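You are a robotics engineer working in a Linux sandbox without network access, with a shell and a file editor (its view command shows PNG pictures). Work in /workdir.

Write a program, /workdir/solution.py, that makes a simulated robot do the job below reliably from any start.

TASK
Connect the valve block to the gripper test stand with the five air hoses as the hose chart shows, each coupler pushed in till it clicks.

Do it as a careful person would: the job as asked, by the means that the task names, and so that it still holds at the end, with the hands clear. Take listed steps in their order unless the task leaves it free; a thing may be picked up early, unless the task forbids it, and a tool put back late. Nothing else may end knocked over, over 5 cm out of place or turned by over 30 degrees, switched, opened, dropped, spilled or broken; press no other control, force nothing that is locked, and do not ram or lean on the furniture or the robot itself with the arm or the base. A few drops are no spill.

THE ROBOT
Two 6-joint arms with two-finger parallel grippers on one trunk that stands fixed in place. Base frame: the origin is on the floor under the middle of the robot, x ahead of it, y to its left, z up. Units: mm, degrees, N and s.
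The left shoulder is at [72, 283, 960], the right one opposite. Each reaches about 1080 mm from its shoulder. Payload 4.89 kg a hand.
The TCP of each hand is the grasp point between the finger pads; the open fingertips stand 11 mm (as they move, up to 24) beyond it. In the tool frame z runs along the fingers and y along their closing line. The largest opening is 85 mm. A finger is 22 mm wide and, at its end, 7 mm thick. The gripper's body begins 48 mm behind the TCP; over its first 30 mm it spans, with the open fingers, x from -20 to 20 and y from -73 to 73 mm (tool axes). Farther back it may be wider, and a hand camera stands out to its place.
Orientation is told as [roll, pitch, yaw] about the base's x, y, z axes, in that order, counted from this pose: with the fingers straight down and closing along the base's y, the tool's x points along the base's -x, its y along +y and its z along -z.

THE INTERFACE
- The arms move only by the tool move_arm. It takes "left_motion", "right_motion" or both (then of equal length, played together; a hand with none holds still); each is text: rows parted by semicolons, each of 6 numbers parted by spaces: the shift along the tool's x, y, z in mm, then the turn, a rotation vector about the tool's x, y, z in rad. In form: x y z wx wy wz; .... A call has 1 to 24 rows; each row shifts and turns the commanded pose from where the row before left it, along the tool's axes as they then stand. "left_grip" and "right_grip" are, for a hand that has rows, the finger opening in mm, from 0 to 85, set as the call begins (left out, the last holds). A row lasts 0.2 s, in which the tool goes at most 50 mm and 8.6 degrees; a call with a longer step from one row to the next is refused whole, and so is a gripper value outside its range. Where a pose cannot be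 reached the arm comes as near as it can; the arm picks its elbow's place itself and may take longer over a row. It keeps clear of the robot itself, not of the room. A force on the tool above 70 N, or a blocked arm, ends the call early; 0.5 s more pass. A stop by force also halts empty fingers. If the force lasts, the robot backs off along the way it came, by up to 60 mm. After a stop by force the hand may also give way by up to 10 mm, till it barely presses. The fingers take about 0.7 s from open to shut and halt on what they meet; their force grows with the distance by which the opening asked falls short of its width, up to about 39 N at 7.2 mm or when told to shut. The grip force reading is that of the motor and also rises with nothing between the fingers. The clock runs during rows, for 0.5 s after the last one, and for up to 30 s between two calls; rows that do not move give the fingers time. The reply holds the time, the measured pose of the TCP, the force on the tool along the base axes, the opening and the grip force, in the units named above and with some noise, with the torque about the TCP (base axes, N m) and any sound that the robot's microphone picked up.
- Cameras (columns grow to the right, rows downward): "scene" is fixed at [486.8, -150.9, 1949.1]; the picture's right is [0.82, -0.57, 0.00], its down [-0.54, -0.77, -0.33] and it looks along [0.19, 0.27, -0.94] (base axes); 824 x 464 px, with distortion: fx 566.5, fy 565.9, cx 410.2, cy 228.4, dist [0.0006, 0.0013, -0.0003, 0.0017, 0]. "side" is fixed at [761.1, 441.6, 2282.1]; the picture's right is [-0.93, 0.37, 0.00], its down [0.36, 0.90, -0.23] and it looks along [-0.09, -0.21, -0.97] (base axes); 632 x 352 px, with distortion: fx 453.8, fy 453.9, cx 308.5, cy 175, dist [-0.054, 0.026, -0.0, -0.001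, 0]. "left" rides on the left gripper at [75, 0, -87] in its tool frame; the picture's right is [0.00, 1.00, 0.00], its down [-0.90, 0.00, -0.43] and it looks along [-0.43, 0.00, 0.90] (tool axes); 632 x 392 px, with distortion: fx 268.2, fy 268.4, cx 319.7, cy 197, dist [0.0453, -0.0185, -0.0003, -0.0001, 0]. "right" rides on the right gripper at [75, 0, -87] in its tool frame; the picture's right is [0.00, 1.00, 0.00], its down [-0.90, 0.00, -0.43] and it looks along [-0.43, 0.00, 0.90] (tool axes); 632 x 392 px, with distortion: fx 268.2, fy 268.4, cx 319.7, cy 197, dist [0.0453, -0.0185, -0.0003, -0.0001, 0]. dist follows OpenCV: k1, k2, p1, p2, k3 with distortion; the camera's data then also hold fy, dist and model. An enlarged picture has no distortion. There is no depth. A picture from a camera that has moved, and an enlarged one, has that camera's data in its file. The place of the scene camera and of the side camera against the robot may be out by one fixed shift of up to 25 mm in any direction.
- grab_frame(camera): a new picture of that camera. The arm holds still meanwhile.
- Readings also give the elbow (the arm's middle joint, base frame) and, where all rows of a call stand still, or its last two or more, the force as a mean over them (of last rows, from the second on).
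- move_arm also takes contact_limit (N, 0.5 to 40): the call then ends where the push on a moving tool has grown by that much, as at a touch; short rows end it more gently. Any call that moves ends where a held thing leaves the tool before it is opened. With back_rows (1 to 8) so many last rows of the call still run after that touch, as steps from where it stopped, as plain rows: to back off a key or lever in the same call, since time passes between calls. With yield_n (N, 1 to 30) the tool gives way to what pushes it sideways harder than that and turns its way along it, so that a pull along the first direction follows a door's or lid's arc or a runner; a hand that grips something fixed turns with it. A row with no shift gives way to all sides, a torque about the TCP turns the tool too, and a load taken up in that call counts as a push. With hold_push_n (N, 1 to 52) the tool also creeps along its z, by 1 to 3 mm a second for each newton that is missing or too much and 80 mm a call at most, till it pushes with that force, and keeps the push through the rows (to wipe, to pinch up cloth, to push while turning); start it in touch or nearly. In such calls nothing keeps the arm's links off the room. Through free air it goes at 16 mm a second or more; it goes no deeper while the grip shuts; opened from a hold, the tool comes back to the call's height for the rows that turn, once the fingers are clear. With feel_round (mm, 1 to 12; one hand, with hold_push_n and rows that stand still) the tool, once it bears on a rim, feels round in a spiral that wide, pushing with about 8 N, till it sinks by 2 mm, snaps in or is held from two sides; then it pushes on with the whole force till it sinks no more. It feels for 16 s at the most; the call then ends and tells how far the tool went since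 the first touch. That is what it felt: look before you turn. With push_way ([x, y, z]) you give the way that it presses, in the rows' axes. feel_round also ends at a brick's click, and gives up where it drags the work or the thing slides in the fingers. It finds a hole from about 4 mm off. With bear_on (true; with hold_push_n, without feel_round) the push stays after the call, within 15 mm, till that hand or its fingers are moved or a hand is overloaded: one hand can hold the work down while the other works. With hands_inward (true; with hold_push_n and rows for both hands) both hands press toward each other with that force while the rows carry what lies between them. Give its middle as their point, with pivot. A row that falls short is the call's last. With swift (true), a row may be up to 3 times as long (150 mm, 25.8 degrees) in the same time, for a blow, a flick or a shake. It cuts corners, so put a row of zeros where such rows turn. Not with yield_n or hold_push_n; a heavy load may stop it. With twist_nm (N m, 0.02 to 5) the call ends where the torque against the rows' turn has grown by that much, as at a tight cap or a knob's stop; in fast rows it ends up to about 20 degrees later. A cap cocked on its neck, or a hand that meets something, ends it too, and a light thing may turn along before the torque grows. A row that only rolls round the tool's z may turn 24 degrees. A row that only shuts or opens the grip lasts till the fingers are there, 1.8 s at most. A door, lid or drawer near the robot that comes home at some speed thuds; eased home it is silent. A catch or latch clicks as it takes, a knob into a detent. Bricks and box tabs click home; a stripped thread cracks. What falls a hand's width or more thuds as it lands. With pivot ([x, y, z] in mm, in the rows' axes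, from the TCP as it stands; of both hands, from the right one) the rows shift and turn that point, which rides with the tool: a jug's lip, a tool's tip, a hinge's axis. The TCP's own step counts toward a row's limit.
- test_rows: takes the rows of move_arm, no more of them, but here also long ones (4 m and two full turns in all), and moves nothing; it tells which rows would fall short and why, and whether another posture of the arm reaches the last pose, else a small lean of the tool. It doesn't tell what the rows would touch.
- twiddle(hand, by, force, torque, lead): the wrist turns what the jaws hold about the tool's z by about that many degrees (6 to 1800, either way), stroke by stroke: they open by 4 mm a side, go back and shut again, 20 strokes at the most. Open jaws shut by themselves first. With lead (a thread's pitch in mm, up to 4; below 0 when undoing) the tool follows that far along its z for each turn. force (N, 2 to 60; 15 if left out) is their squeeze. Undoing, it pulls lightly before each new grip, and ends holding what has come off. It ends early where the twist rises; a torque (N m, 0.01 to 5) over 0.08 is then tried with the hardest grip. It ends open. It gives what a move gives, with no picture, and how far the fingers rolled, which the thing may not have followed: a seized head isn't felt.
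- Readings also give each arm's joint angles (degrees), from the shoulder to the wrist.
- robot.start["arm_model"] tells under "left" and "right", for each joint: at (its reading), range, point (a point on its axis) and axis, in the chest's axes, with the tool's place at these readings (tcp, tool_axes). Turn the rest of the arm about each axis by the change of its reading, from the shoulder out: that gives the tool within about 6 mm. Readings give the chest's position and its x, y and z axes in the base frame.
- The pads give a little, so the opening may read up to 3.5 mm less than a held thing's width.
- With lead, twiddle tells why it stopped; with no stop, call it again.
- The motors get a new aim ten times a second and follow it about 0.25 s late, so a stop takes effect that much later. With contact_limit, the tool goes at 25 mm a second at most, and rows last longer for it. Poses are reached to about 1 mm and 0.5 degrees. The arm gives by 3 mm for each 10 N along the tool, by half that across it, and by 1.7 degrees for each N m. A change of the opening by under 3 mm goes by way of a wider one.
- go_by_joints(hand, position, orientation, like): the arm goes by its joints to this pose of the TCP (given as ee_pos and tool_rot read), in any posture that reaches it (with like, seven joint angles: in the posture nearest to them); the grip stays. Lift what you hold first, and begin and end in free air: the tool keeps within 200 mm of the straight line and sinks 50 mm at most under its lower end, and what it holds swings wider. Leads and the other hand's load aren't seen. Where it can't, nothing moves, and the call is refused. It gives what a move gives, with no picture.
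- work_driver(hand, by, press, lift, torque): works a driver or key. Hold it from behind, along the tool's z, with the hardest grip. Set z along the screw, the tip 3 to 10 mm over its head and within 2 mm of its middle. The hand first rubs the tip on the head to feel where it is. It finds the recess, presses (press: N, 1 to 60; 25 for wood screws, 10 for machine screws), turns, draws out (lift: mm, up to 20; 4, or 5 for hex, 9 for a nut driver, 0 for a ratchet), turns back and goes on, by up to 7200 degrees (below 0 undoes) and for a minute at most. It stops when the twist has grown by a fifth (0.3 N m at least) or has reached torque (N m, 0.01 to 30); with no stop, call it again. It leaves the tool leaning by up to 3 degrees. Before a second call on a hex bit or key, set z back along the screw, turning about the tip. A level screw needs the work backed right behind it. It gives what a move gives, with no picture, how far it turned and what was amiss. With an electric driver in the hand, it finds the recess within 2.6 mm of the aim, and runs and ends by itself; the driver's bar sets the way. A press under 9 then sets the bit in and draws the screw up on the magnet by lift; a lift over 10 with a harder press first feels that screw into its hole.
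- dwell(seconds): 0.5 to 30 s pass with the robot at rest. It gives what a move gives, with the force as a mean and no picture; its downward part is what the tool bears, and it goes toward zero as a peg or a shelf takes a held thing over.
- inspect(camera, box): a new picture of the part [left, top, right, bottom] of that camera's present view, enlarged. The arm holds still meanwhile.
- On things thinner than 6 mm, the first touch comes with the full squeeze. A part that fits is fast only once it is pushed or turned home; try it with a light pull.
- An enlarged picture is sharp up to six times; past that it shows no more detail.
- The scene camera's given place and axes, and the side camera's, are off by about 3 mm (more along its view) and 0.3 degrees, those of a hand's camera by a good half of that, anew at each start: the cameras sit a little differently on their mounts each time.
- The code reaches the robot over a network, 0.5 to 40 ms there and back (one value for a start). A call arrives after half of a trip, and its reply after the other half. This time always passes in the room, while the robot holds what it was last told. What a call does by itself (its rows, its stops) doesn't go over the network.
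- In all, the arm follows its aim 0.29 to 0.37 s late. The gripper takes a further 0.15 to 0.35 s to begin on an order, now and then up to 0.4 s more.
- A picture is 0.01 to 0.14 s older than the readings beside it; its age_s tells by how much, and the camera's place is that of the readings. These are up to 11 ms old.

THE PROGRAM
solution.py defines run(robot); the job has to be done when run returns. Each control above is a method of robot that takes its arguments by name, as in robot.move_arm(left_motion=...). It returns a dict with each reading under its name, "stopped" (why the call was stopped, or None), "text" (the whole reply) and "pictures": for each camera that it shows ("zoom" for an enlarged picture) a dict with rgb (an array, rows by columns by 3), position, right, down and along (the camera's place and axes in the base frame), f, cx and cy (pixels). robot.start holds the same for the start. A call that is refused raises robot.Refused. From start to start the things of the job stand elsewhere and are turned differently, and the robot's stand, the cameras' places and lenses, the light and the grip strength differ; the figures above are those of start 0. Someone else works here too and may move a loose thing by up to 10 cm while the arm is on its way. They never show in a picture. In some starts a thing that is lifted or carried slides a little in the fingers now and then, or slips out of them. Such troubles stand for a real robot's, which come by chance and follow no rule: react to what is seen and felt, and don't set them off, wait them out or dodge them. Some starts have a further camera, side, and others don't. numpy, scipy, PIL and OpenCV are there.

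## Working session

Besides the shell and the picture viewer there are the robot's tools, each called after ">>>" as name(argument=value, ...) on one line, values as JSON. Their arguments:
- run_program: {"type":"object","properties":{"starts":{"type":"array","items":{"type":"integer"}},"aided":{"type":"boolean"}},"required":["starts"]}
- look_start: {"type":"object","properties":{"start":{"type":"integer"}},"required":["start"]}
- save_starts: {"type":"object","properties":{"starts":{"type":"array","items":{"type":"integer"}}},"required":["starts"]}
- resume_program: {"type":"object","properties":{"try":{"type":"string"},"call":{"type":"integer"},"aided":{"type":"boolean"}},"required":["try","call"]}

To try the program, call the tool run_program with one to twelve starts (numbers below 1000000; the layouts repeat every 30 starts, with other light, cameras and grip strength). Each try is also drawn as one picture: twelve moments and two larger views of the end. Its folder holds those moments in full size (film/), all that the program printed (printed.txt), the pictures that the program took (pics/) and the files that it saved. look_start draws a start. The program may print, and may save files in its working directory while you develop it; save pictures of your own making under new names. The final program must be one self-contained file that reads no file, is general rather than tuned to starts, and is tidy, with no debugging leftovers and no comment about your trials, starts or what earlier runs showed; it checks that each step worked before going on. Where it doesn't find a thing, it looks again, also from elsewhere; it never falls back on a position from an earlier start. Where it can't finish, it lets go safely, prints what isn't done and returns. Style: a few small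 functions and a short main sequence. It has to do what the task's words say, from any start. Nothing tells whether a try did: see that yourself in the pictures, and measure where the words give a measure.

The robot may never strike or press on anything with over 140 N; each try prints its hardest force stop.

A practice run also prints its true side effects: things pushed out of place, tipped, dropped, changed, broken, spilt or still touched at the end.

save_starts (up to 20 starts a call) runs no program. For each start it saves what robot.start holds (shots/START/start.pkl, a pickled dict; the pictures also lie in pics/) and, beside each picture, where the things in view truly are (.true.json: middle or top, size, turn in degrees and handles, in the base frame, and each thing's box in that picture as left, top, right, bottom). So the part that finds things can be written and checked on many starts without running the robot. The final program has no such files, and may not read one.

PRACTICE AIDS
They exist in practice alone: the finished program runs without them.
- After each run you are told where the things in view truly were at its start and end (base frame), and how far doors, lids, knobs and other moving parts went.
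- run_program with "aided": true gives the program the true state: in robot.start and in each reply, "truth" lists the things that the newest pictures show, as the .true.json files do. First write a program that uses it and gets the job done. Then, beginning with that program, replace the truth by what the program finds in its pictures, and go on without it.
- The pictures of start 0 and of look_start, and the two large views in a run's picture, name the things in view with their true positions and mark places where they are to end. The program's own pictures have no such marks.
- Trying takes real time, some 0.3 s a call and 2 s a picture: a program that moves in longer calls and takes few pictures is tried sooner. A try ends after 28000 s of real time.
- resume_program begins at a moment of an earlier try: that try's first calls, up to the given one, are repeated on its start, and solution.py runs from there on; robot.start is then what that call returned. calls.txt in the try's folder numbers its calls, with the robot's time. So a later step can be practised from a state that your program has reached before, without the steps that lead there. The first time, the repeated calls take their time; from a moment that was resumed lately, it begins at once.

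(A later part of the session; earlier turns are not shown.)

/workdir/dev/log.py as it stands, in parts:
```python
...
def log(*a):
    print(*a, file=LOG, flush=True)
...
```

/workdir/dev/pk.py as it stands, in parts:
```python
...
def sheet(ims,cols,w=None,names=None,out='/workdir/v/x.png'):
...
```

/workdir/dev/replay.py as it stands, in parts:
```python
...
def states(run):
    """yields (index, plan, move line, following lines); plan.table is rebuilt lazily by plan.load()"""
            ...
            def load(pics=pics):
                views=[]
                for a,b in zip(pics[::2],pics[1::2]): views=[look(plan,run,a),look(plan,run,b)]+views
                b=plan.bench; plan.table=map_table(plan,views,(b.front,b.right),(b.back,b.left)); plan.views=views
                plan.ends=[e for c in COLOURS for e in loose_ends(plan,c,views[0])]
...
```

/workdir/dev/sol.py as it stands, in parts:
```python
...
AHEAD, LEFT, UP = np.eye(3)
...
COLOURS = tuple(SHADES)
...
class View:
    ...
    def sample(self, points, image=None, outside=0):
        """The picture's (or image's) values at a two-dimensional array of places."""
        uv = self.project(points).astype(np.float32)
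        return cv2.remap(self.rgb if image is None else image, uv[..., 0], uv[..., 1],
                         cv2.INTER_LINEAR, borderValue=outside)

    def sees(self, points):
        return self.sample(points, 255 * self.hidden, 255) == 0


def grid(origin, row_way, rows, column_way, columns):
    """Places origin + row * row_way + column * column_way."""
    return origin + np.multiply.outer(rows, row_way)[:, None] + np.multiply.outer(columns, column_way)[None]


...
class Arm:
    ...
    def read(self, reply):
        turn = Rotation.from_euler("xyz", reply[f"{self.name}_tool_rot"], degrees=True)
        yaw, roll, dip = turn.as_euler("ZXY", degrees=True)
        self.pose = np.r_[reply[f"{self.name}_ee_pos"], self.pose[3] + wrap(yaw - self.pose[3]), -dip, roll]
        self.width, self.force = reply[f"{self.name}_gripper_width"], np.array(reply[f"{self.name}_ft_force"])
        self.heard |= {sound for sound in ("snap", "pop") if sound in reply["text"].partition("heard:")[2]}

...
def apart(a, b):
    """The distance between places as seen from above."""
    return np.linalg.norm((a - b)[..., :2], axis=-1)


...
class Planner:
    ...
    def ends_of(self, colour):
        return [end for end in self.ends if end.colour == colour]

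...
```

View /workdir/v/a.png

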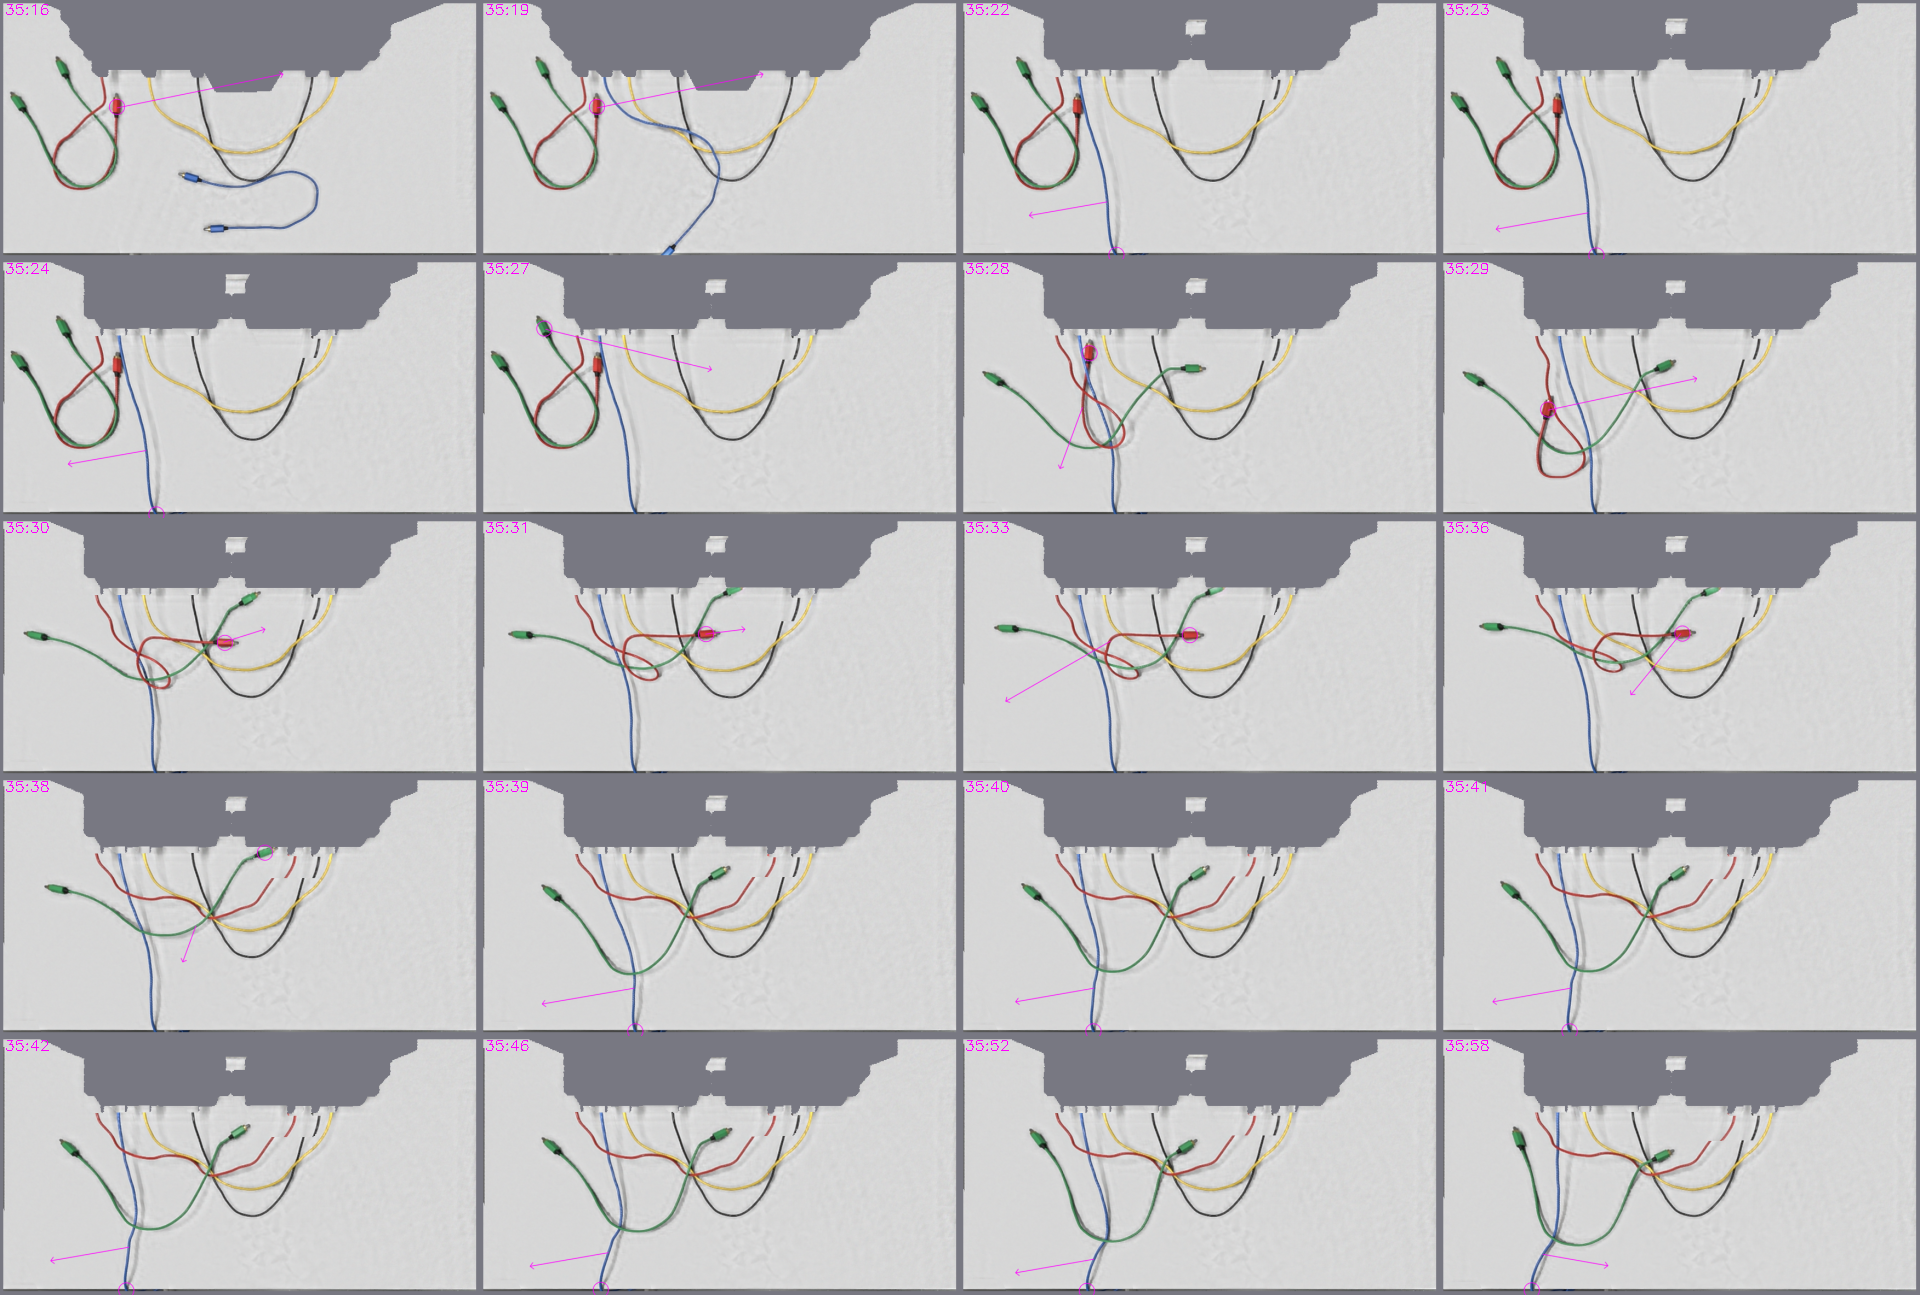

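View /workdir/v/x.png

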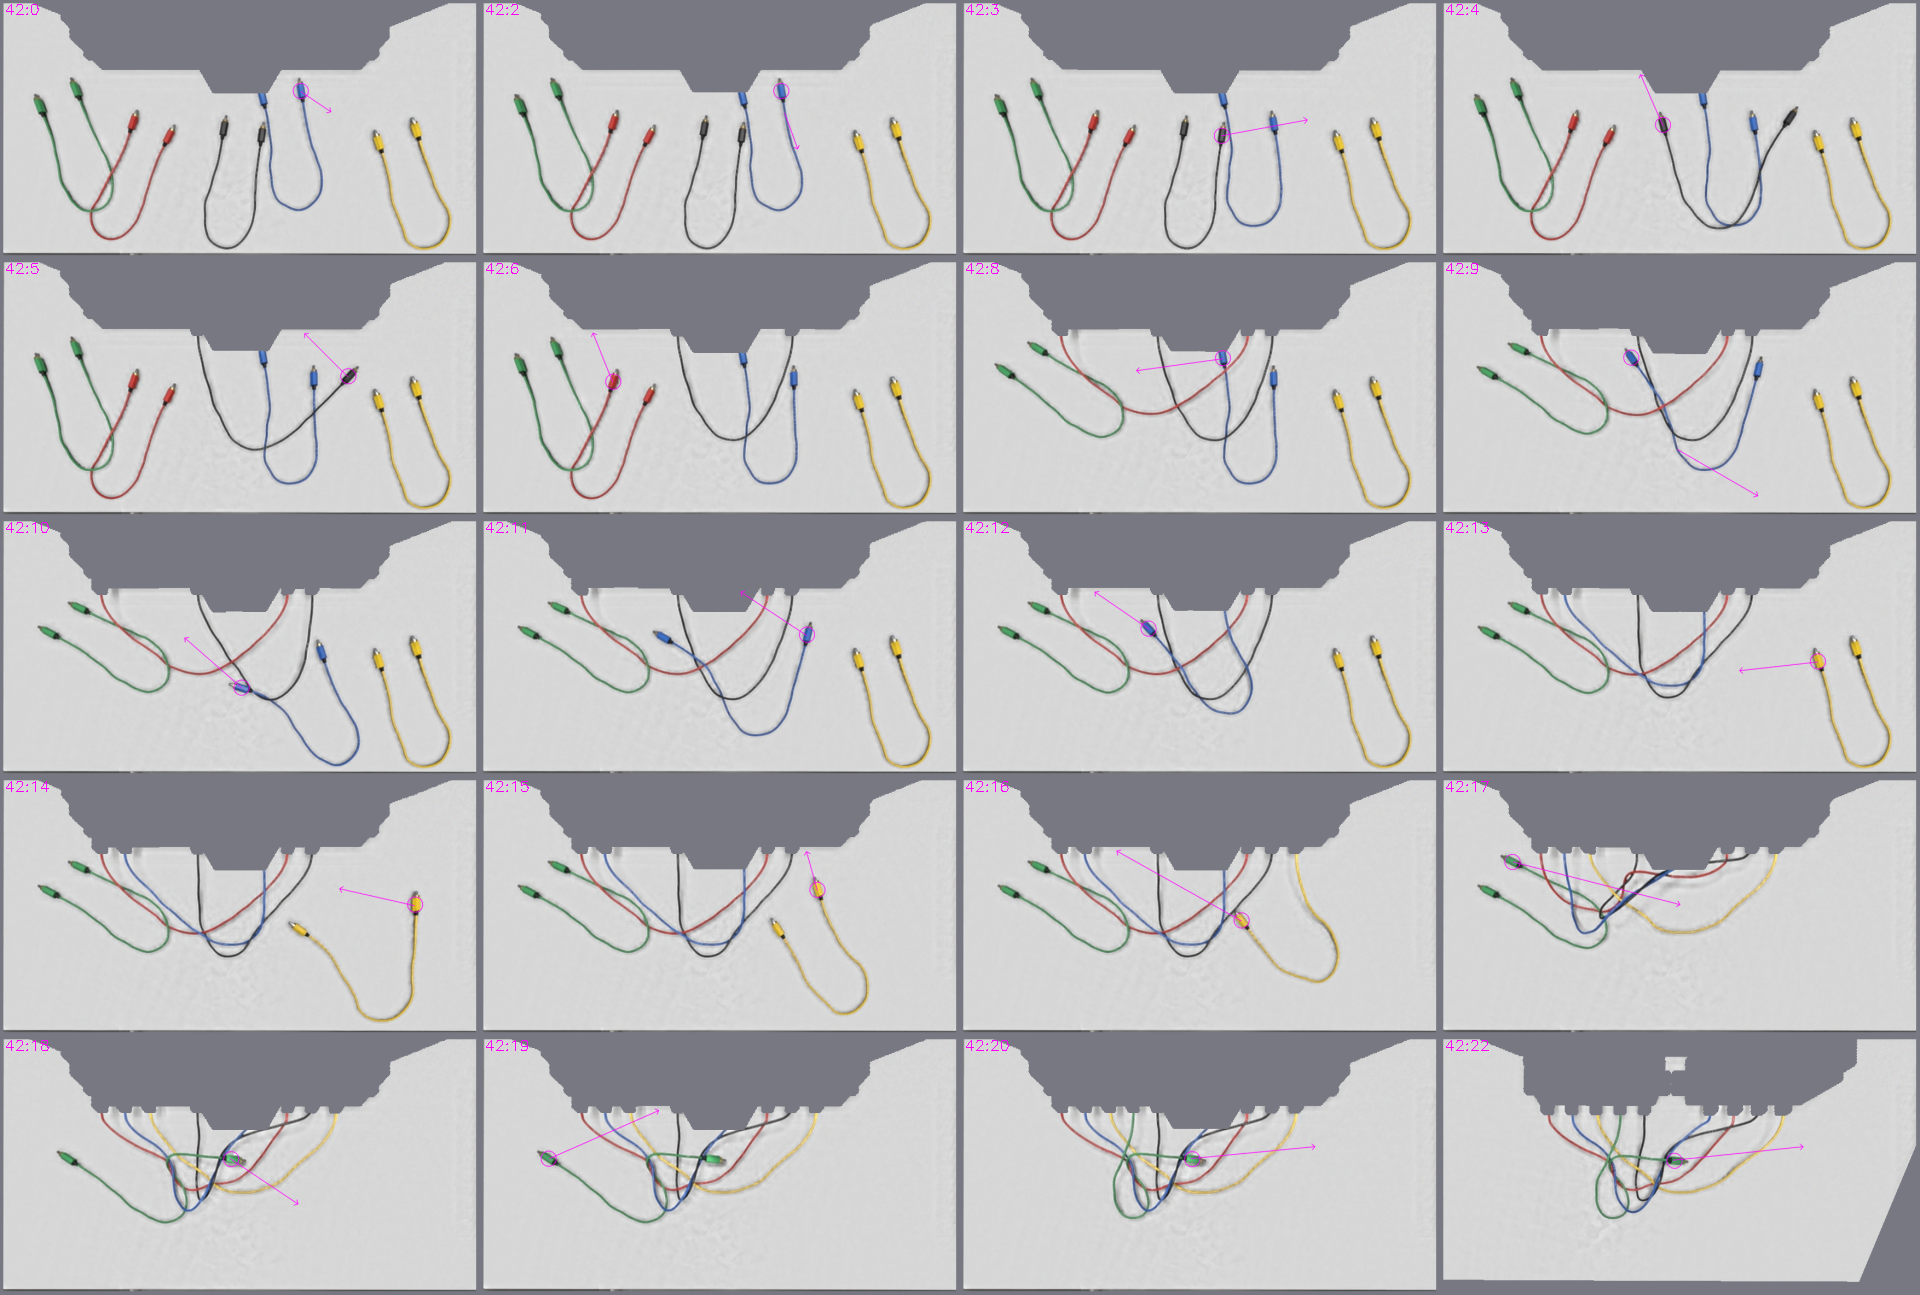

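```bash
cd /workdir; python dev/replay.py 4 480 021_start130:0,1,2,3,5,6,7,8,9,10,11,12,13,14,17,24,27,30,34,36; cp v/x.png v/a.png;  python dev/replay.py 4 480 021_start145:0,2,4,6,8,9,10,11,12,13,14,15,16,17,18,19,20,21,22,23
```

```text
['30:0', '30:1', '30:2', '30:3', '30:5', '30:6', '30:7', '30:8', '30:9', '30:10', '30:11', '30:12', '30:13', '30:14', '30:17', '30:24', '30:27', '30:30', '30:34', '30:36']
['45:0', '45:2', '45:4', '45:6', '45:8', '45:9', '45:10', '45:11', '45:12', '45:13', '45:14', '45:15', '45:16', '45:17', '45:18', '45:19', '45:20', '45:21', '45:22']
```

View /workdir/v/a.png

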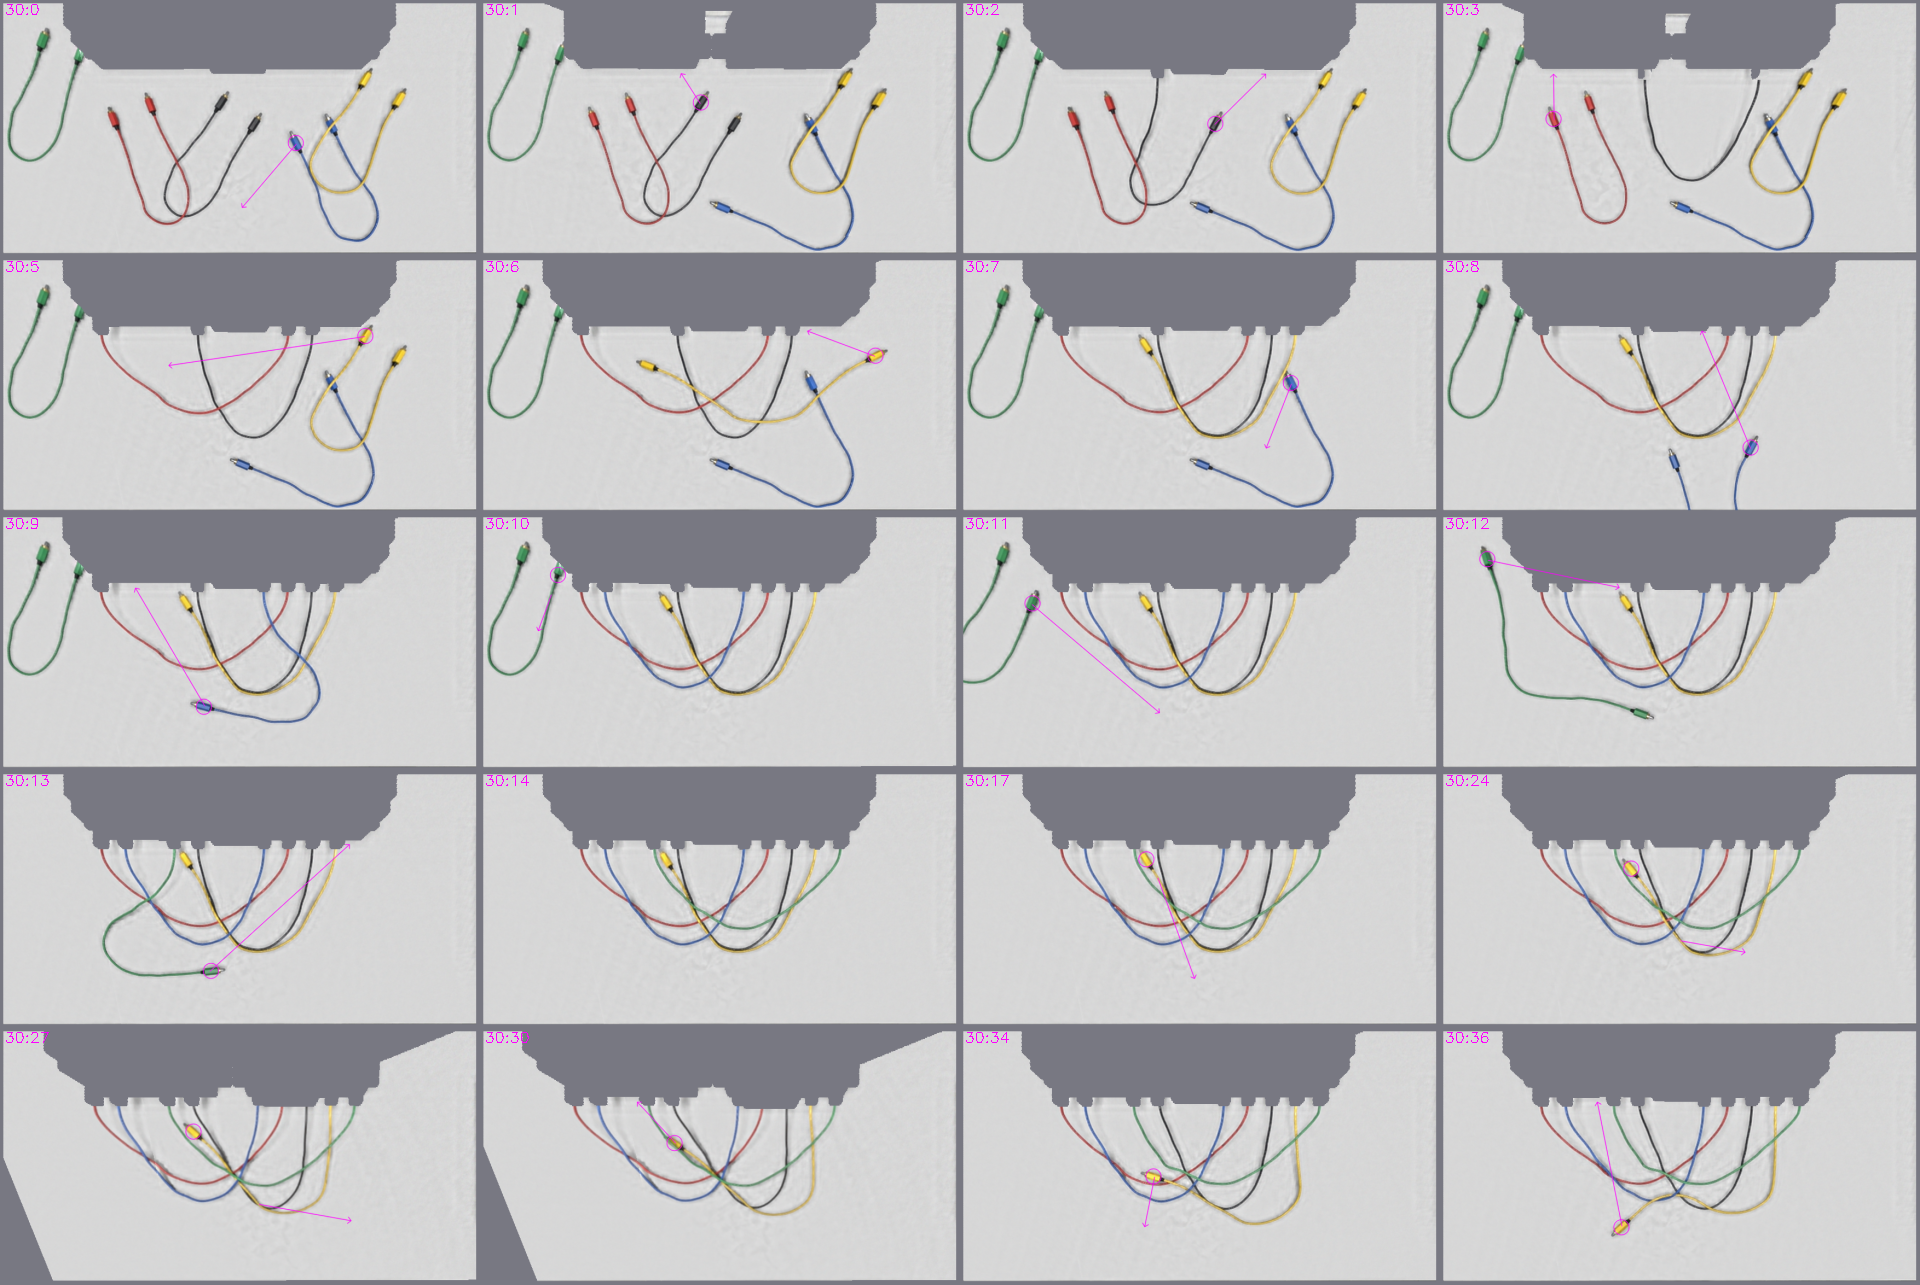

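View /workdir/v/x.png

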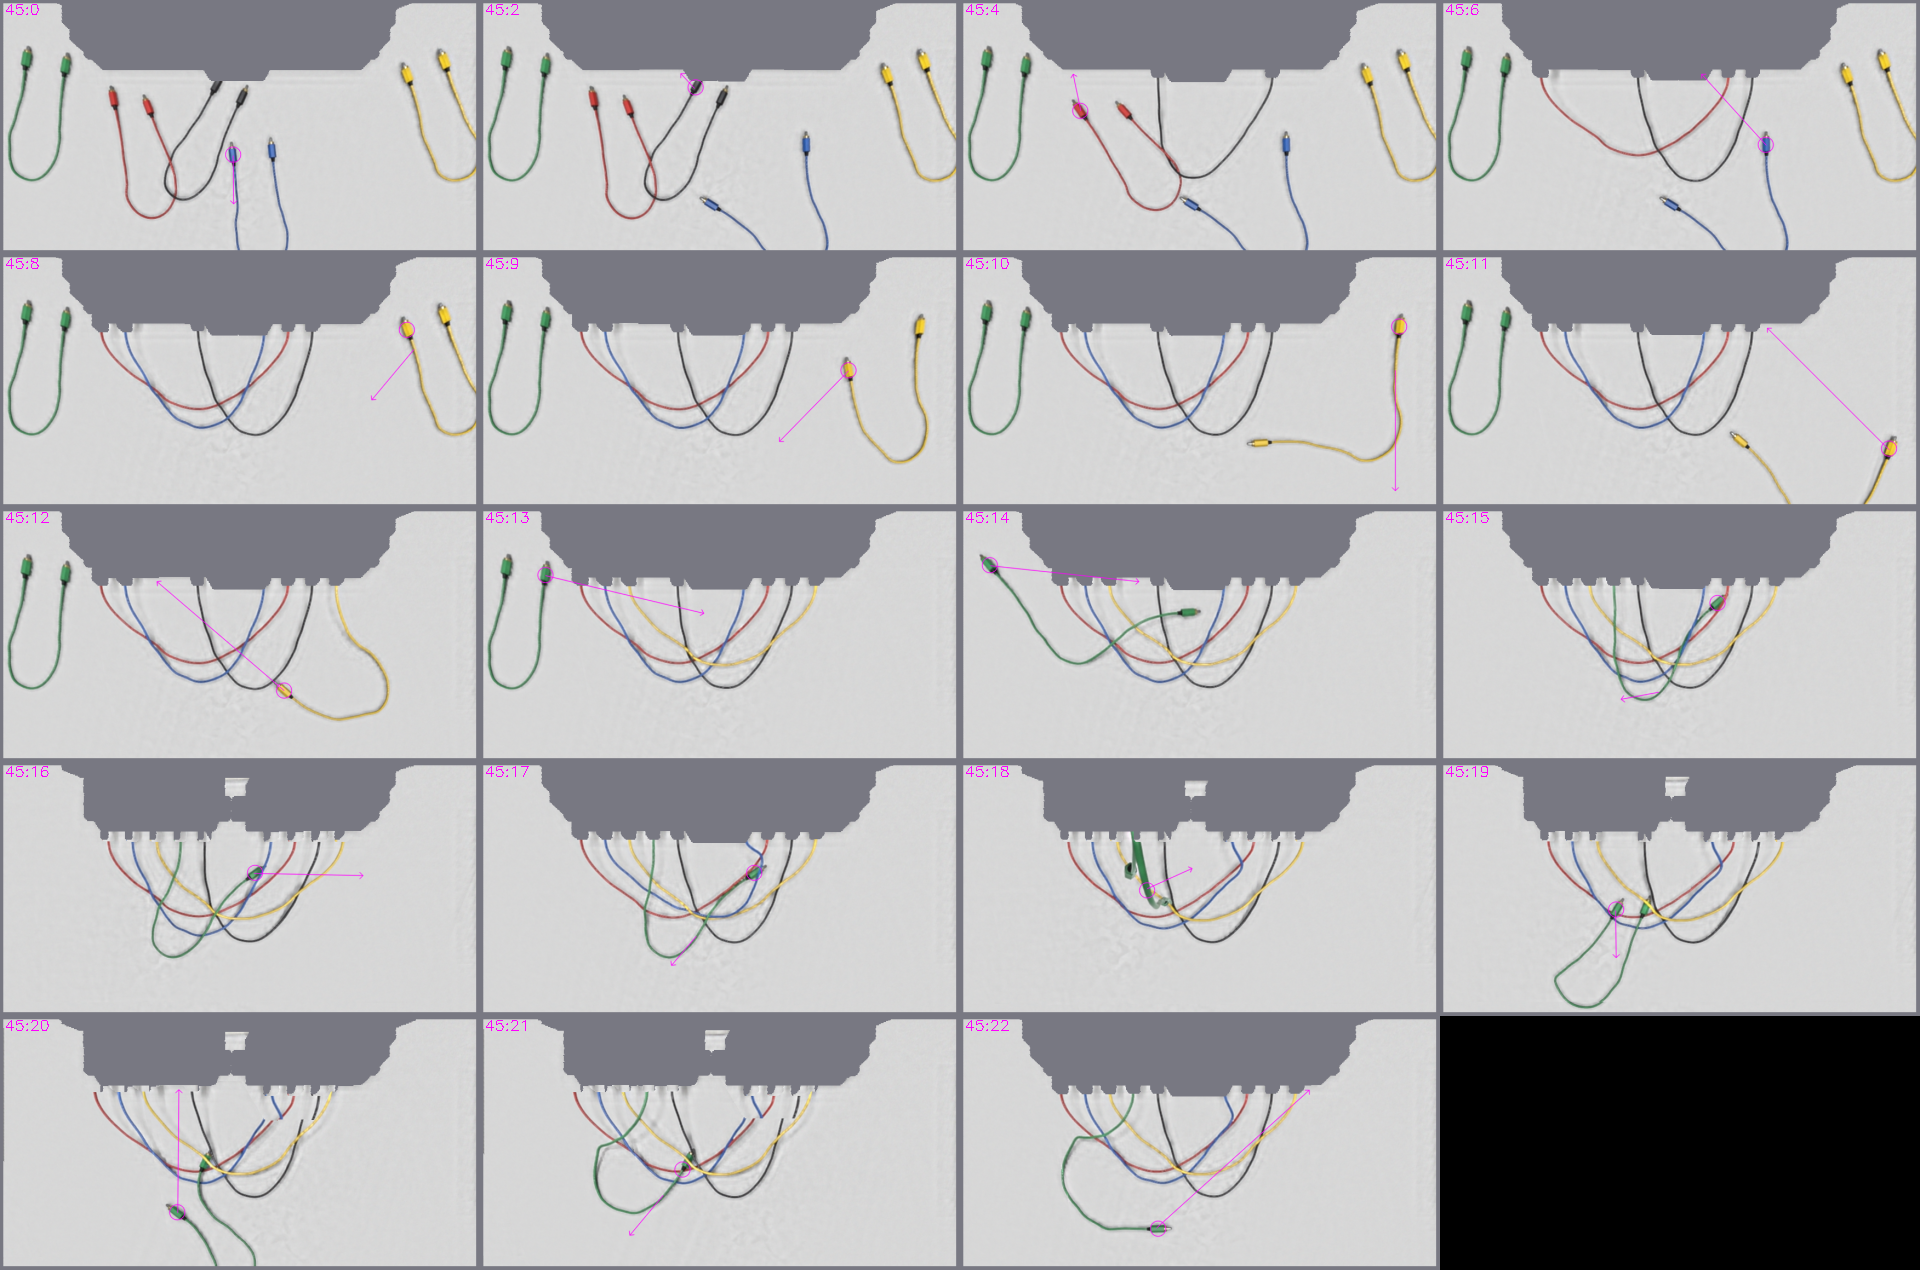

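```bash
cd /workdir; cat > dev/cross.py <<'E'
import sys; sys.path.insert(0,'dev')
from replay import *
import os
best={}
for d in sorted(glob.glob('runs/01[89]_start*')+glob.glob('runs/02*_start*')):
    n=int(d.split('start')[1]); 
    if 'ENDS' in open(d+'/log.txt').read(): best[n%30]=d[5:]
print(sorted(best))
ims,names=[],[]
for lay,run in sorted(best.items()):
    k,plan,line,rest=next(states(run)); plan.load()
    for a,b in itertools.combinations(COLOURS,2):
        A,B=plan.ends_of(a),plan.ends_of(b)
        if not A or not B: continue
        h1,h2=A[0].hose,B[0].hose
        d=apart(h1[:,None],h2[None]).min(1)
        idx=[i for i in range(len(d)) if d[i]<5 and d[i]==d[max(0,i-4):i+5].min()]
        for i in idx:
            P=grid(h1[i]-(0,0,3),-AHEAD,np.arange(-20,20,.3),-LEFT,np.arange(-20,20,.3))
            v=max(plan.views[:2],key=lambda v:v.sees(P).mean()); im=v.sample(P); ims.append(im*200/np.percentile(im,80)); names.append(f'{lay} {a[:3]}{i}')
pk.sheet(ims,12,150,names)
E
python dev/cross.py
```

```text
[0, 1, 3, 4, 5, 6, 8, 9, 10, 14, 15, 16, 20, 22, 24, 25, 26, 27, 28, 29]
```

View /workdir/v/x.png

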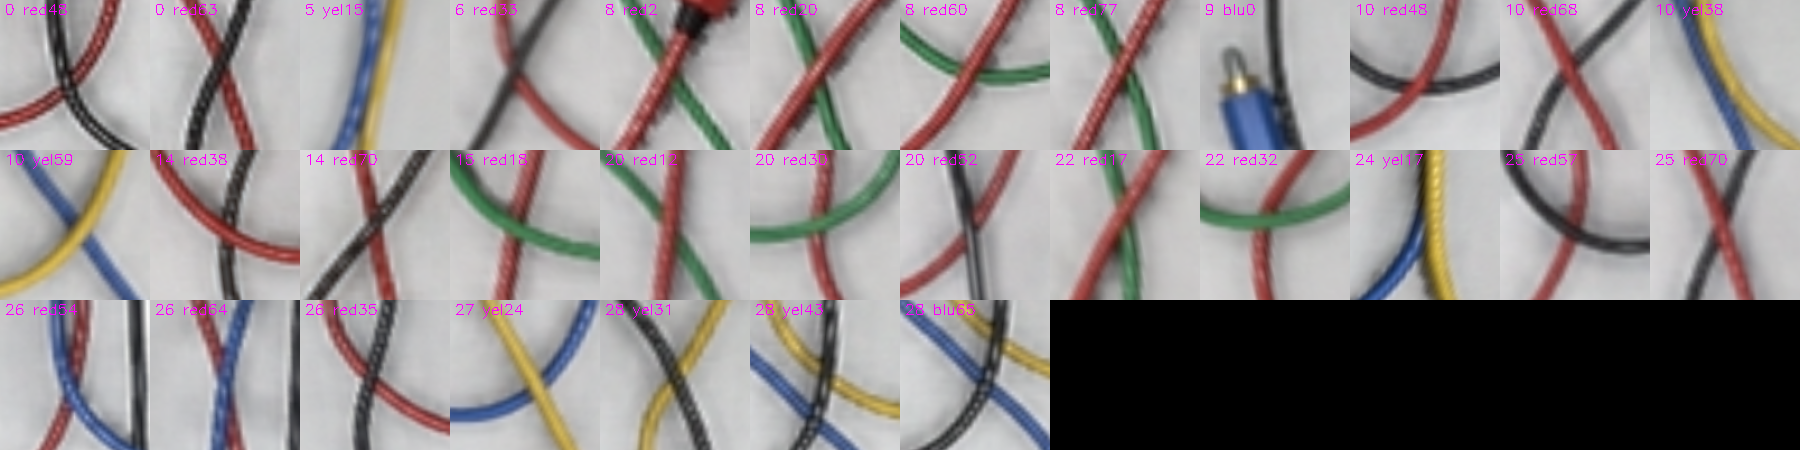

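```bash
cd /workdir; awk '/^MOVE 2 /,/^ENDS/' runs/021_start130/log.txt | sed 's/head pan, tilt: \[[^]]*\]//' | cut -c1-170 | tail -24; echo;  awk '/^MOVE 3 /,/^ENDS/' runs/021_start146/log.txt | sed 's/head pan, tilt: \[[^]]*\]//' | cut -c1-170 | tail -14; echo; awk '/^MOVE 16 /,/^MOVE 18/' runs/021_start145/log.txt | sed 's/head pan, tilt: \[[^]]*\]//' | cut -c1-170; awk '/^MOVE 16 /,/^ENDS/' runs/021_start142/log.txt | sed 's/head pan, tilt: \[[^]]*\]//' | cut -c1-170
```

```text
  [82] t=157 l rows=2  [761.3, -61.2, 929.5] [0.0, -6.0, -0.2] f [0.1, 0.2, -0.1] w 14.1 20.7
   before [-3.8 -0.4  0.2]
  [83] t=160 l rows=19 {'contact_limit': 14} [772.3, -60.4, 929.3] [0.4, -5.8, 0.3] f [1.7, 2.5, -1.3] w 14.1 20.6 stopped in row 13 (left hand): the force on the tool ch
   pushed [ 7.1  0.8 -0.1] set()
  [84] t=164 l rows=16 {'contact_limit': 24} [779.0, -60.4, 927.6] [0.7, -8.9, 0.0] f [-18.27, 8.28, 1.32] w 14.1 20.8 heard: snap
   pushed on [14.9  0.8 -0.2] {'snap'}
  [85] t=165 l rows=1 {'left_grip': 20.0} [779.8, -60.7, 927.1] [0.7, -8.9, 0.0] f [-1.03, 0.38, -0.25] w 19.6 0.0
  [86] t=166 l rows=18 {'contact_limit': 4} [780.4, -61.8, 928.8] [0.6, -9.2, 0.0] f [-0.3, 0.4, 0.4] w 19.6 0.1 stopped in row 2 (left hand): the force on the tool chang
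   clings [-0.3  0.4  0.4]
  [87] t=168 l rows=16 {'contact_limit': 4} [780.2, -61.3, 951.9] [0.6, -9.2, 0.0] f [0.2, 1.0, 0.3] w 19.6 0.1 stopped in row 7 (left hand): the force on the tool change
   clings [0.2 1.  0.3]
  [88] t=169 l rows=13 {'contact_limit': 4} [780.2, -61.4, 951.9] [0.6, -9.2, 0.0] f [-1.4, -0.2, -0.3] w 19.6 0.0 stopped in row 2 (left hand): the force on the tool cha
   clings [-1.4 -0.2 -0.3]
  [89] t=170 l rows=13 {'contact_limit': 4} [780.3, -61.2, 952.1] [0.6, -9.2, 0.0] f [0.0, -0.6, 0.7] w 19.6 0.2 stopped in row 2 (left hand): the force on the tool chang
   clings [ 0.  -0.6  0.7]
  [90] t=171 l rows=13 {'contact_limit': 4} [780.2, -61.6, 952.8] [0.6, -9.2, 0.0] f [-1.3, 0.2, 0.5] w 19.6 0.1 stopped in row 2 (left hand): the force on the tool chang
   clings [-1.3  0.2  0.5]
  [91] t=174 l rows=10 {'left_grip': 4} [640.9, 59.4, 1233.8] [0.0, 5.0, -0.2] f [-0.61, 0.43, 0.79] w 3.2 0.0
  [92] picture 29 left [0, 0, 330, 290]
  [93] picture 30 left [302, 0, 632, 290]
  [94] t=181 l rows=5 {'left_grip': 4} [674.6, 183.7, 1235.8] [0.0, 5.0, -0.2] f [0.47, 0.29, -0.14] w 3.2 0.1
  [95] picture 31 left [0, 0, 330, 290]
  [96] picture 32 left [302, 0, 632, 290]
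ENDS red0:696,289,21 red1:725,224,20 yellow0:769,-169,-33 yellow1:732,-231,-33 green0:839,418,-20 green1:813,351,-18 blue0:534,54,67 blue1:682,-107,29

  [91] t=196 l rows=2  [810.8, 130.7, 929.1] [0.0, -6.0, -0.1] f [0.4, -0.8, 0.1] w 14.1 23.6
   before [-4.4  0.3 -0.2]
  [92] t=200 l rows=19 {'contact_limit': 14} [822.1, 129.8, 930.2] [0.0, -5.8, -0.2] f [-1.1, -0.1, 1.3] w 14.1 23.9 stopped in row 15 (left hand): the force on the tool 
   pushed [ 6.9 -0.7  0.8] set()
  [93] t=204 l rows=16 {'contact_limit': 24} [827.8, 129.9, 927.4] [-0.1, -8.8, -0.3] f [-23.66, 1.41, 2.33] w 14.1 23.9 heard: snap
   pushed on [13.5 -0.7 -0.4] {'snap'}
  [94] t=206 l rows=1 {'left_grip': 20.0} [827.8, 129.9, 927.4] [-0.1, -8.8, -0.2] f [-0.15, 0.06, -0.01] w 20.5 0.0
  [95] t=207 l rows=18 {'contact_limit': 4} [830.4, 130.1, 929.7] [0.0, -9.2, -0.2] f [0.3, 0.0, 0.5] w 20.5 0.1 stopped in row 3 (left hand): the force on the tool chang
   clings [0.3 0.  0.5]
  [96] t=211 l rows=16 {'contact_limit': 4} [830.0, 130.4, 1003.9] [0.0, -9.3, -0.2] f [0.0, 0.7, 0.3] w 20.5 0.1
  [97] t=214 l rows=9 {'left_grip': 4} [659.9, 60.6, 1225.9] [-0.2, 4.9, -0.1] f [-1.42, -0.01, 0.44] w 3.1 0.0
  [98] picture 29 left [0, 0, 330, 290]
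  [99] picture 30 left [302, 0, 632, 290]
ENDS red0:657,188,-10 red1:574,133,-88 yellow0:801,-137,-5 yellow1:795,-207,-6 green0:726,384,2 green1:729,312,1 blue0:745,87,-3 blue1:739,15,-2 black1:667,25,-16

MOVE 16 ('green', 1) left [760.1  82.1 866. ] -54 behind 2.0 7 0 0 raised 3.6 to (array([ 756.2, -117. ,  866. ]), -96, 64.0) green 
  [297] t=668 l rows=11 {'left_grip': 20.0} [757.1, 85.1, 1008.6] [-0.2, -6.9, -54.0] f [0.58, -0.34, 0.03] w 19.9 0.1 
  [298] picture 77 left None
   closer [760.9  82.8 866. ] -52 was [760.1  82.1 866. ] -54 room 7.0 was 7.0 gap 21.7
  [299] t=670 l rows=7  [760.0, 84.1, 907.3] [-0.1, -6.9, -51.9] f [-0.5, -0.2, -0.3] w 19.9 0.0 
  [300] t=671 l rows=2  [759.1, 85.1, 903.8] [-0.1, -6.9, -51.9] f [0.6, 0.5, 0.5] w 19.9 0.0 
  [301] t=674 l rows=14 {'contact_limit': 3} [759.1, 85.2, 885.4] [-0.1, -6.9, -51.9] f [-0.1, 0.2, 0.0] w 19.9 0.0  stopped in row 14 (left hand): the force on the tool 
   down [-0.1  0.2 -3.4  0.1 -0.1 -0.1]
  [302] t=676 l rows=2  [759.0, 85.4, 888.4] [-0.1, -6.9, -51.9] f [-0.9, 1.0, 0.5] w 19.9 0.0 
   raised [-0.2  0.4 -0.4  0.1 -0.1 -0.1]
  [303] t=677 l rows=1 {'left_grip': 9.5} [759.0, 85.2, 889.2] [-0.1, -6.9, -51.9] f [-0.46, -0.24, 1.29] w 13.5 18.8 
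  [304] t=682 l rows=23 {'contact_limit': 6} [759.1, 51.3, 952.0] [0.2, -6.7, -59.4] f [2.5, 2.3, -1.5] w 13.4 17.1  stopped in row 23 (left hand): the force on the tool 
  [305] t=686 l rows=13 {'contact_limit': 4} [758.7, 51.6, 919.7] [0.0, -7.1, -59.8] f [-0.6, 0.5, 0.3] w 13.4 17.7 
  [306] t=689 l rows=13 {'contact_limit': 4} [759.3, 52.3, 892.2] [0.0, -7.1, -59.8] f [-0.1, 0.8, 1.4] w 13.4 17.1  stopped in row 13 (left hand): the force on the tool 
  [307] t=690 l rows=1 {'left_grip': 20.0} [759.2, 52.3, 892.4] [0.0, -7.1, -59.8] f [-0.16, 0.6, 0.73] w 20.2 0.0 
  [308] t=695 l rows=24 {'contact_limit': 4} [759.9, 52.2, 984.2] [-0.1, -7.1, -59.8] f [-0.3, -0.3, -0.4] w 20.2 0.1  stopped in row 22 (left hand): the force on the too
   clings [-0.3 -0.3 -0.4]
  [309] t=698 l rows=12 {'left_grip': 4} [678.5, 108.0, 1232.0] [-0.1, 4.8, 0.1] f [-0.62, 0.25, 0.79] w 4.2 0.1 
  [310] picture 78 left [0, 0, 330, 290]
  [311] picture 79 left [302, 0, 632, 290]
ENDS green1:762,45,-59
MOVE 17 ('green', 1) left [645.6 151.1 866. ] -34 behind 160.0 0 0 0 raised 0 to (array([592. , 196.1, 866. ]), -42, 8) green 
  [312] t=702 l rows=8 {'left_grip': np.float64(14.0)} [647.2, 151.4, 1003.2] [0.0, -0.1, -34.3] f [0.53, -0.04, -0.73] w 14.1 0.1 
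  [313] picture 80 left None
   closer [645.6 151.1 866. ] -34 was [645.6 151.1 866. ] -34 room 9.5 was 19.5 gap 118.1
  [314] t=704 l rows=7  [645.9, 151.1, 901.6] [0.0, -0.1, -34.3] f [-0.8, 0.0, 0.1] w 14.1 0.0 
  [315] t=706 l rows=2  [645.8, 151.0, 899.9] [0.0, -0.1, -34.3] f [-0.7, 0.2, 0.3] w 14.1 0.1 
  [316] t=708 l rows=12 {'contact_limit': 3} [645.2, 151.3, 884.2] [0.0, -0.1, -34.3] f [0.6, 0.9, 0.3] w 14.1 0.0  stopped in row 12 (left hand): the force on the tool c
   down [-0.4  0.2  0.2 -0.1  0.1  0. ]
  [317] t=710 l rows=1 {'left_grip': 0} [645.2, 151.3, 884.3] [0.0, -0.1, -34.3] f [0.2, 0.14, 0.22] w 2.5 35.9 
  [318] t=714 l rows=19 {'contact_limit': 6} [591.9, 195.8, 892.1] [0.1, 0.1, -41.3] f [0.23, -0.14, 0.04] w 2.5 36.1 
  [319] t=716 l rows=4 {'contact_limit': 4} [591.5, 196.7, 884.4] [0.1, 0.1, -41.3] f [1.2, -0.4, -0.4] w 2.5 35.5 
  [320] t=717 l rows=1 {'left_grip': 14.0} [591.5, 196.6, 884.3] [0.1, 0.1, -41.3] f [0.12, -0.32, 0.03] w 14.4 0.1 
  [321] t=721 l rows=13 {'contact_limit': 4} [590.9, 196.5, 947.3] [0.1, 0.1, -41.3] f [0.0, 1.0, 0.4] w 14.4 0.0 
  [322] t=724 l rows=13 {'contact_limit': 4} [591.8, 196.1, 1004.5] [0.1, 0.1, -41.3] f [0.3, -0.5, 0.2] w 14.4 0.1 
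  [323] t=726 l rows=8 {'left_grip': 4} [681.3, 108.2, 1233.1] [0.1, 5.2, 0.1] f [-1.67, 0.01, 1.26] w 3.8 2.6  heard: pop
  [324] picture 81 left [0, 0, 330, 290]
  [325] picture 82 left [302, 0, 632, 290]
  [326] t=730 l rows=5 {'left_grip': 4} [718.6, 234.8, 1237.6] [0.0, 5.3, 0.1] f [0.38, 0.44, -0.11] w 3.8 2.8 
  [327] picture 83 left [0, 0, 330, 290]
  [328] picture 84 left [302, 0, 632, 290]
ENDS green1:730,204,-163
MOVE 18 ('green', 1) left [732.2 204.8 866. ] -163 behind 2.0 0 0 0 raised 3.6 to (array([769.3, 122.1, 866. ]), -34, 64.0) green 
MOVE 16 ('yellow', 0) left [701.1 -16.8 866.3] 37 behind 2.0 6 0 0 raised 0 to None yellow green 
  [291] t=665 l rows=9 {'left_grip': 20.0} [701.1, -16.0, 1004.9] [-0.2, -6.1, 37.1] f [0.91, -0.03, -0.39] w 20.3 0.0
  [292] picture 73 left None
   closer [701.8 -17.7 866.3] 36 was [701.1 -16.8 866.3] 37 room 13.0 was 3.5 gap 69.3
  [293] t=668 l rows=7  [700.7, -19.9, 903.7] [-0.2, -6.1, 36.1] f [0.2, -0.5, 0.6] w 20.3 0.0
  [294] t=669 l rows=2  [699.7, -19.3, 900.6] [-0.2, -6.1, 36.1] f [-0.3, 0.6, -0.5] w 20.3 0.0
  [295] t=672 l rows=12 {'contact_limit': 3} [699.5, -19.1, 885.1] [-0.2, -6.1, 36.1] f [0.1, 0.3, 1.0] w 20.3 0.0 stopped in row 12 (left hand): the force on the tool ch
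   down [-0.6 -0.3 -0.2  0.1  0.1 -0.2]
  [296] t=673 l rows=1 {'left_grip': 0} [699.5, -19.1, 885.2] [-0.2, -6.1, 36.1] f [-0.11, 0.1, 0.36] w 14.1 37.8
  [297] t=678 l rows=17  [759.4, 210.4, 948.7] [0.1, -6.2, -0.4] f [0.11, -3.94, -0.55] w 14.1 37.9
  [298] picture 74 left [255, 195, 385, 300]
  [299] t=679 l rows=4  [804.5, 211.0, 929.9] [0.1, -6.3, -0.4] f [-0.9, -3.5, 0.5] w 14.1 37.4
  [300] t=680 l rows=2  [810.2, 210.5, 929.2] [0.1, -6.2, -0.4] f [-0.9, -3.2, -0.6] w 14.1 37.6
   before [-4.1 -0.5  0. ]
  [301] t=684 l rows=19 {'contact_limit': 14} [825.3, 209.9, 929.4] [-0.1, -5.4, -0.4] f [-1.7, -1.2, 0.8] w 14.1 37.6 heard: snap stopped in row 18 (left hand): the forc
   pushed [10.8 -1.2 -0.2] {'snap'}
  [302] t=686 l rows=1 {'left_grip': 20.0} [825.2, 209.5, 929.6] [-0.1, -5.4, -0.6] f [-1.48, -2.0, 0.85] w 19.7 0.0
  [303] t=690 l rows=17 {'contact_limit': 4} [817.2, 208.9, 977.7] [-0.4, -5.0, -0.7] f [-1.2, -2.4, -1.9] w 19.7 0.0 stopped in row 13 (left hand): the force on the tool
   clings [-1.2 -2.4 -1.9]
  [304] t=692 l rows=6 {'contact_limit': 6} [809.2, 192.2, 977.6] [0.1, -5.3, -0.2] f [-0.6, 0.3, 0.1] w 19.7 0.0
  [305] t=694 l rows=8 {'contact_limit': 4} [808.6, 192.1, 1003.9] [0.1, -5.3, -0.2] f [0.2, -0.8, -0.1] w 19.7 0.1
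  [306] t=696 l rows=9 {'left_grip': 4} [659.4, 59.2, 1225.0] [0.3, 4.7, 0.5] f [-1.08, -0.14, 0.78] w 3.3 0.1
  [307] picture 75 left [0, 0, 330, 290]
  [308] picture 76 left [302, 0, 632, 290]
ENDS green0:756,408,62 green1:810,366,63
```

```bash
cd /workdir; cat > dev/st_second.py <<'E'
import glob,re,sys,numpy as np,cv2
def ends(l): return {(c,int(b)):np.array([float(x),float(y),float(a)]) for c,b,x,y,a in re.findall(r'([a-z]+)(\d):(-?\d+),(-?\d+),(-?\d+)',l)}
im=np.full((2*560,3*640,3),255,np.uint8); COL=['black','red','blue','yellow','green']
for d in sorted(sum([glob.glob(f'runs/{r}_start*') for r in sys.argv[1:]],[])):
    L=[l for l in open(d+'/log.txt').read().split('\n') if l.startswith(('ENDS','MOVE','SETUP','TROUBLE','IDLE'))]
    if not L or not L[0].startswith('SETUP'): continue
    fx,vy=map(float,re.search(r'\[ *([\d.]+), +([\d.]+)',L[0]).groups())
    for i,l in enumerate(L):
        if l.startswith('MOVE') and 'to None' in l and i+1<len(L) and L[i+1].startswith('ENDS'):
            c,b=re.search(r"'(\w+)', (\d)",l).groups(); b=int(b); A,B=ends(L[i-1]),ends(L[i+1])
            if (c,1-b) in A and (c,1-b) in B:
                nxt=[x for x in L[i+2:] if x.startswith(('MOVE','TROUBLE','IDLE'))][:2]
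                ok=len(nxt)>0 and f"'{c}', {1-b}" in nxt[0] and 'to None' in nxt[0] and not (len(nxt)>1 and nxt[1].startswith('TROUBLE'))
                k=COL.index(c); o=np.array([k%3*640+300,k//3*560+80])
                px=lambda p:tuple(int(v) for v in o+np.array([-(p[1]-vy+135)*.9,(fx-p[0])*1.2]))
                col=(0,150,0) if ok else (0,0,255)
                cv2.line(im,px((fx,vy+104)),px((fx,vy-104)),0); cv2.line(im,px((fx,vy-166)),px((fx,vy-374)),0); cv2.line(im,px((fx-345,vy+200)),px((fx-345,vy-470)),0); cv2.putText(im,c,px((fx+40,vy)),0,.6,0)
                p,q=A[c,1-b],B[c,1-b]; cv2.line(im,px(p),px(q),col,1,cv2.LINE_AA); cv2.circle(im,px(q),3 if b==0 else 5,col,-1 if b==0 else 1)
                cv2.line(im,px(q),px(q[:2]+14*np.array([np.cos(np.radians(q[2])),np.sin(np.radians(q[2]))])),(255,0,0),1,cv2.LINE_AA)
cv2.imwrite('v/x.png',im)
E
python dev/st_second.py 018 019 020 021
```

```text
Traceback (most recent call last):
  File "/workdir/dev/st_second.py", line 7, in <module>
    fx,vy=map(float,re.search(r'\[ *([\d.]+), +([\d.]+)',L[0]).groups())
                    ^^^^^^^^^^^^^^^^^^^^^^^^^^^^^^^^^^^^^^^^^^^^^^^^^
AttributeError: 'NoneType' object has no attribute 'groups'
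```

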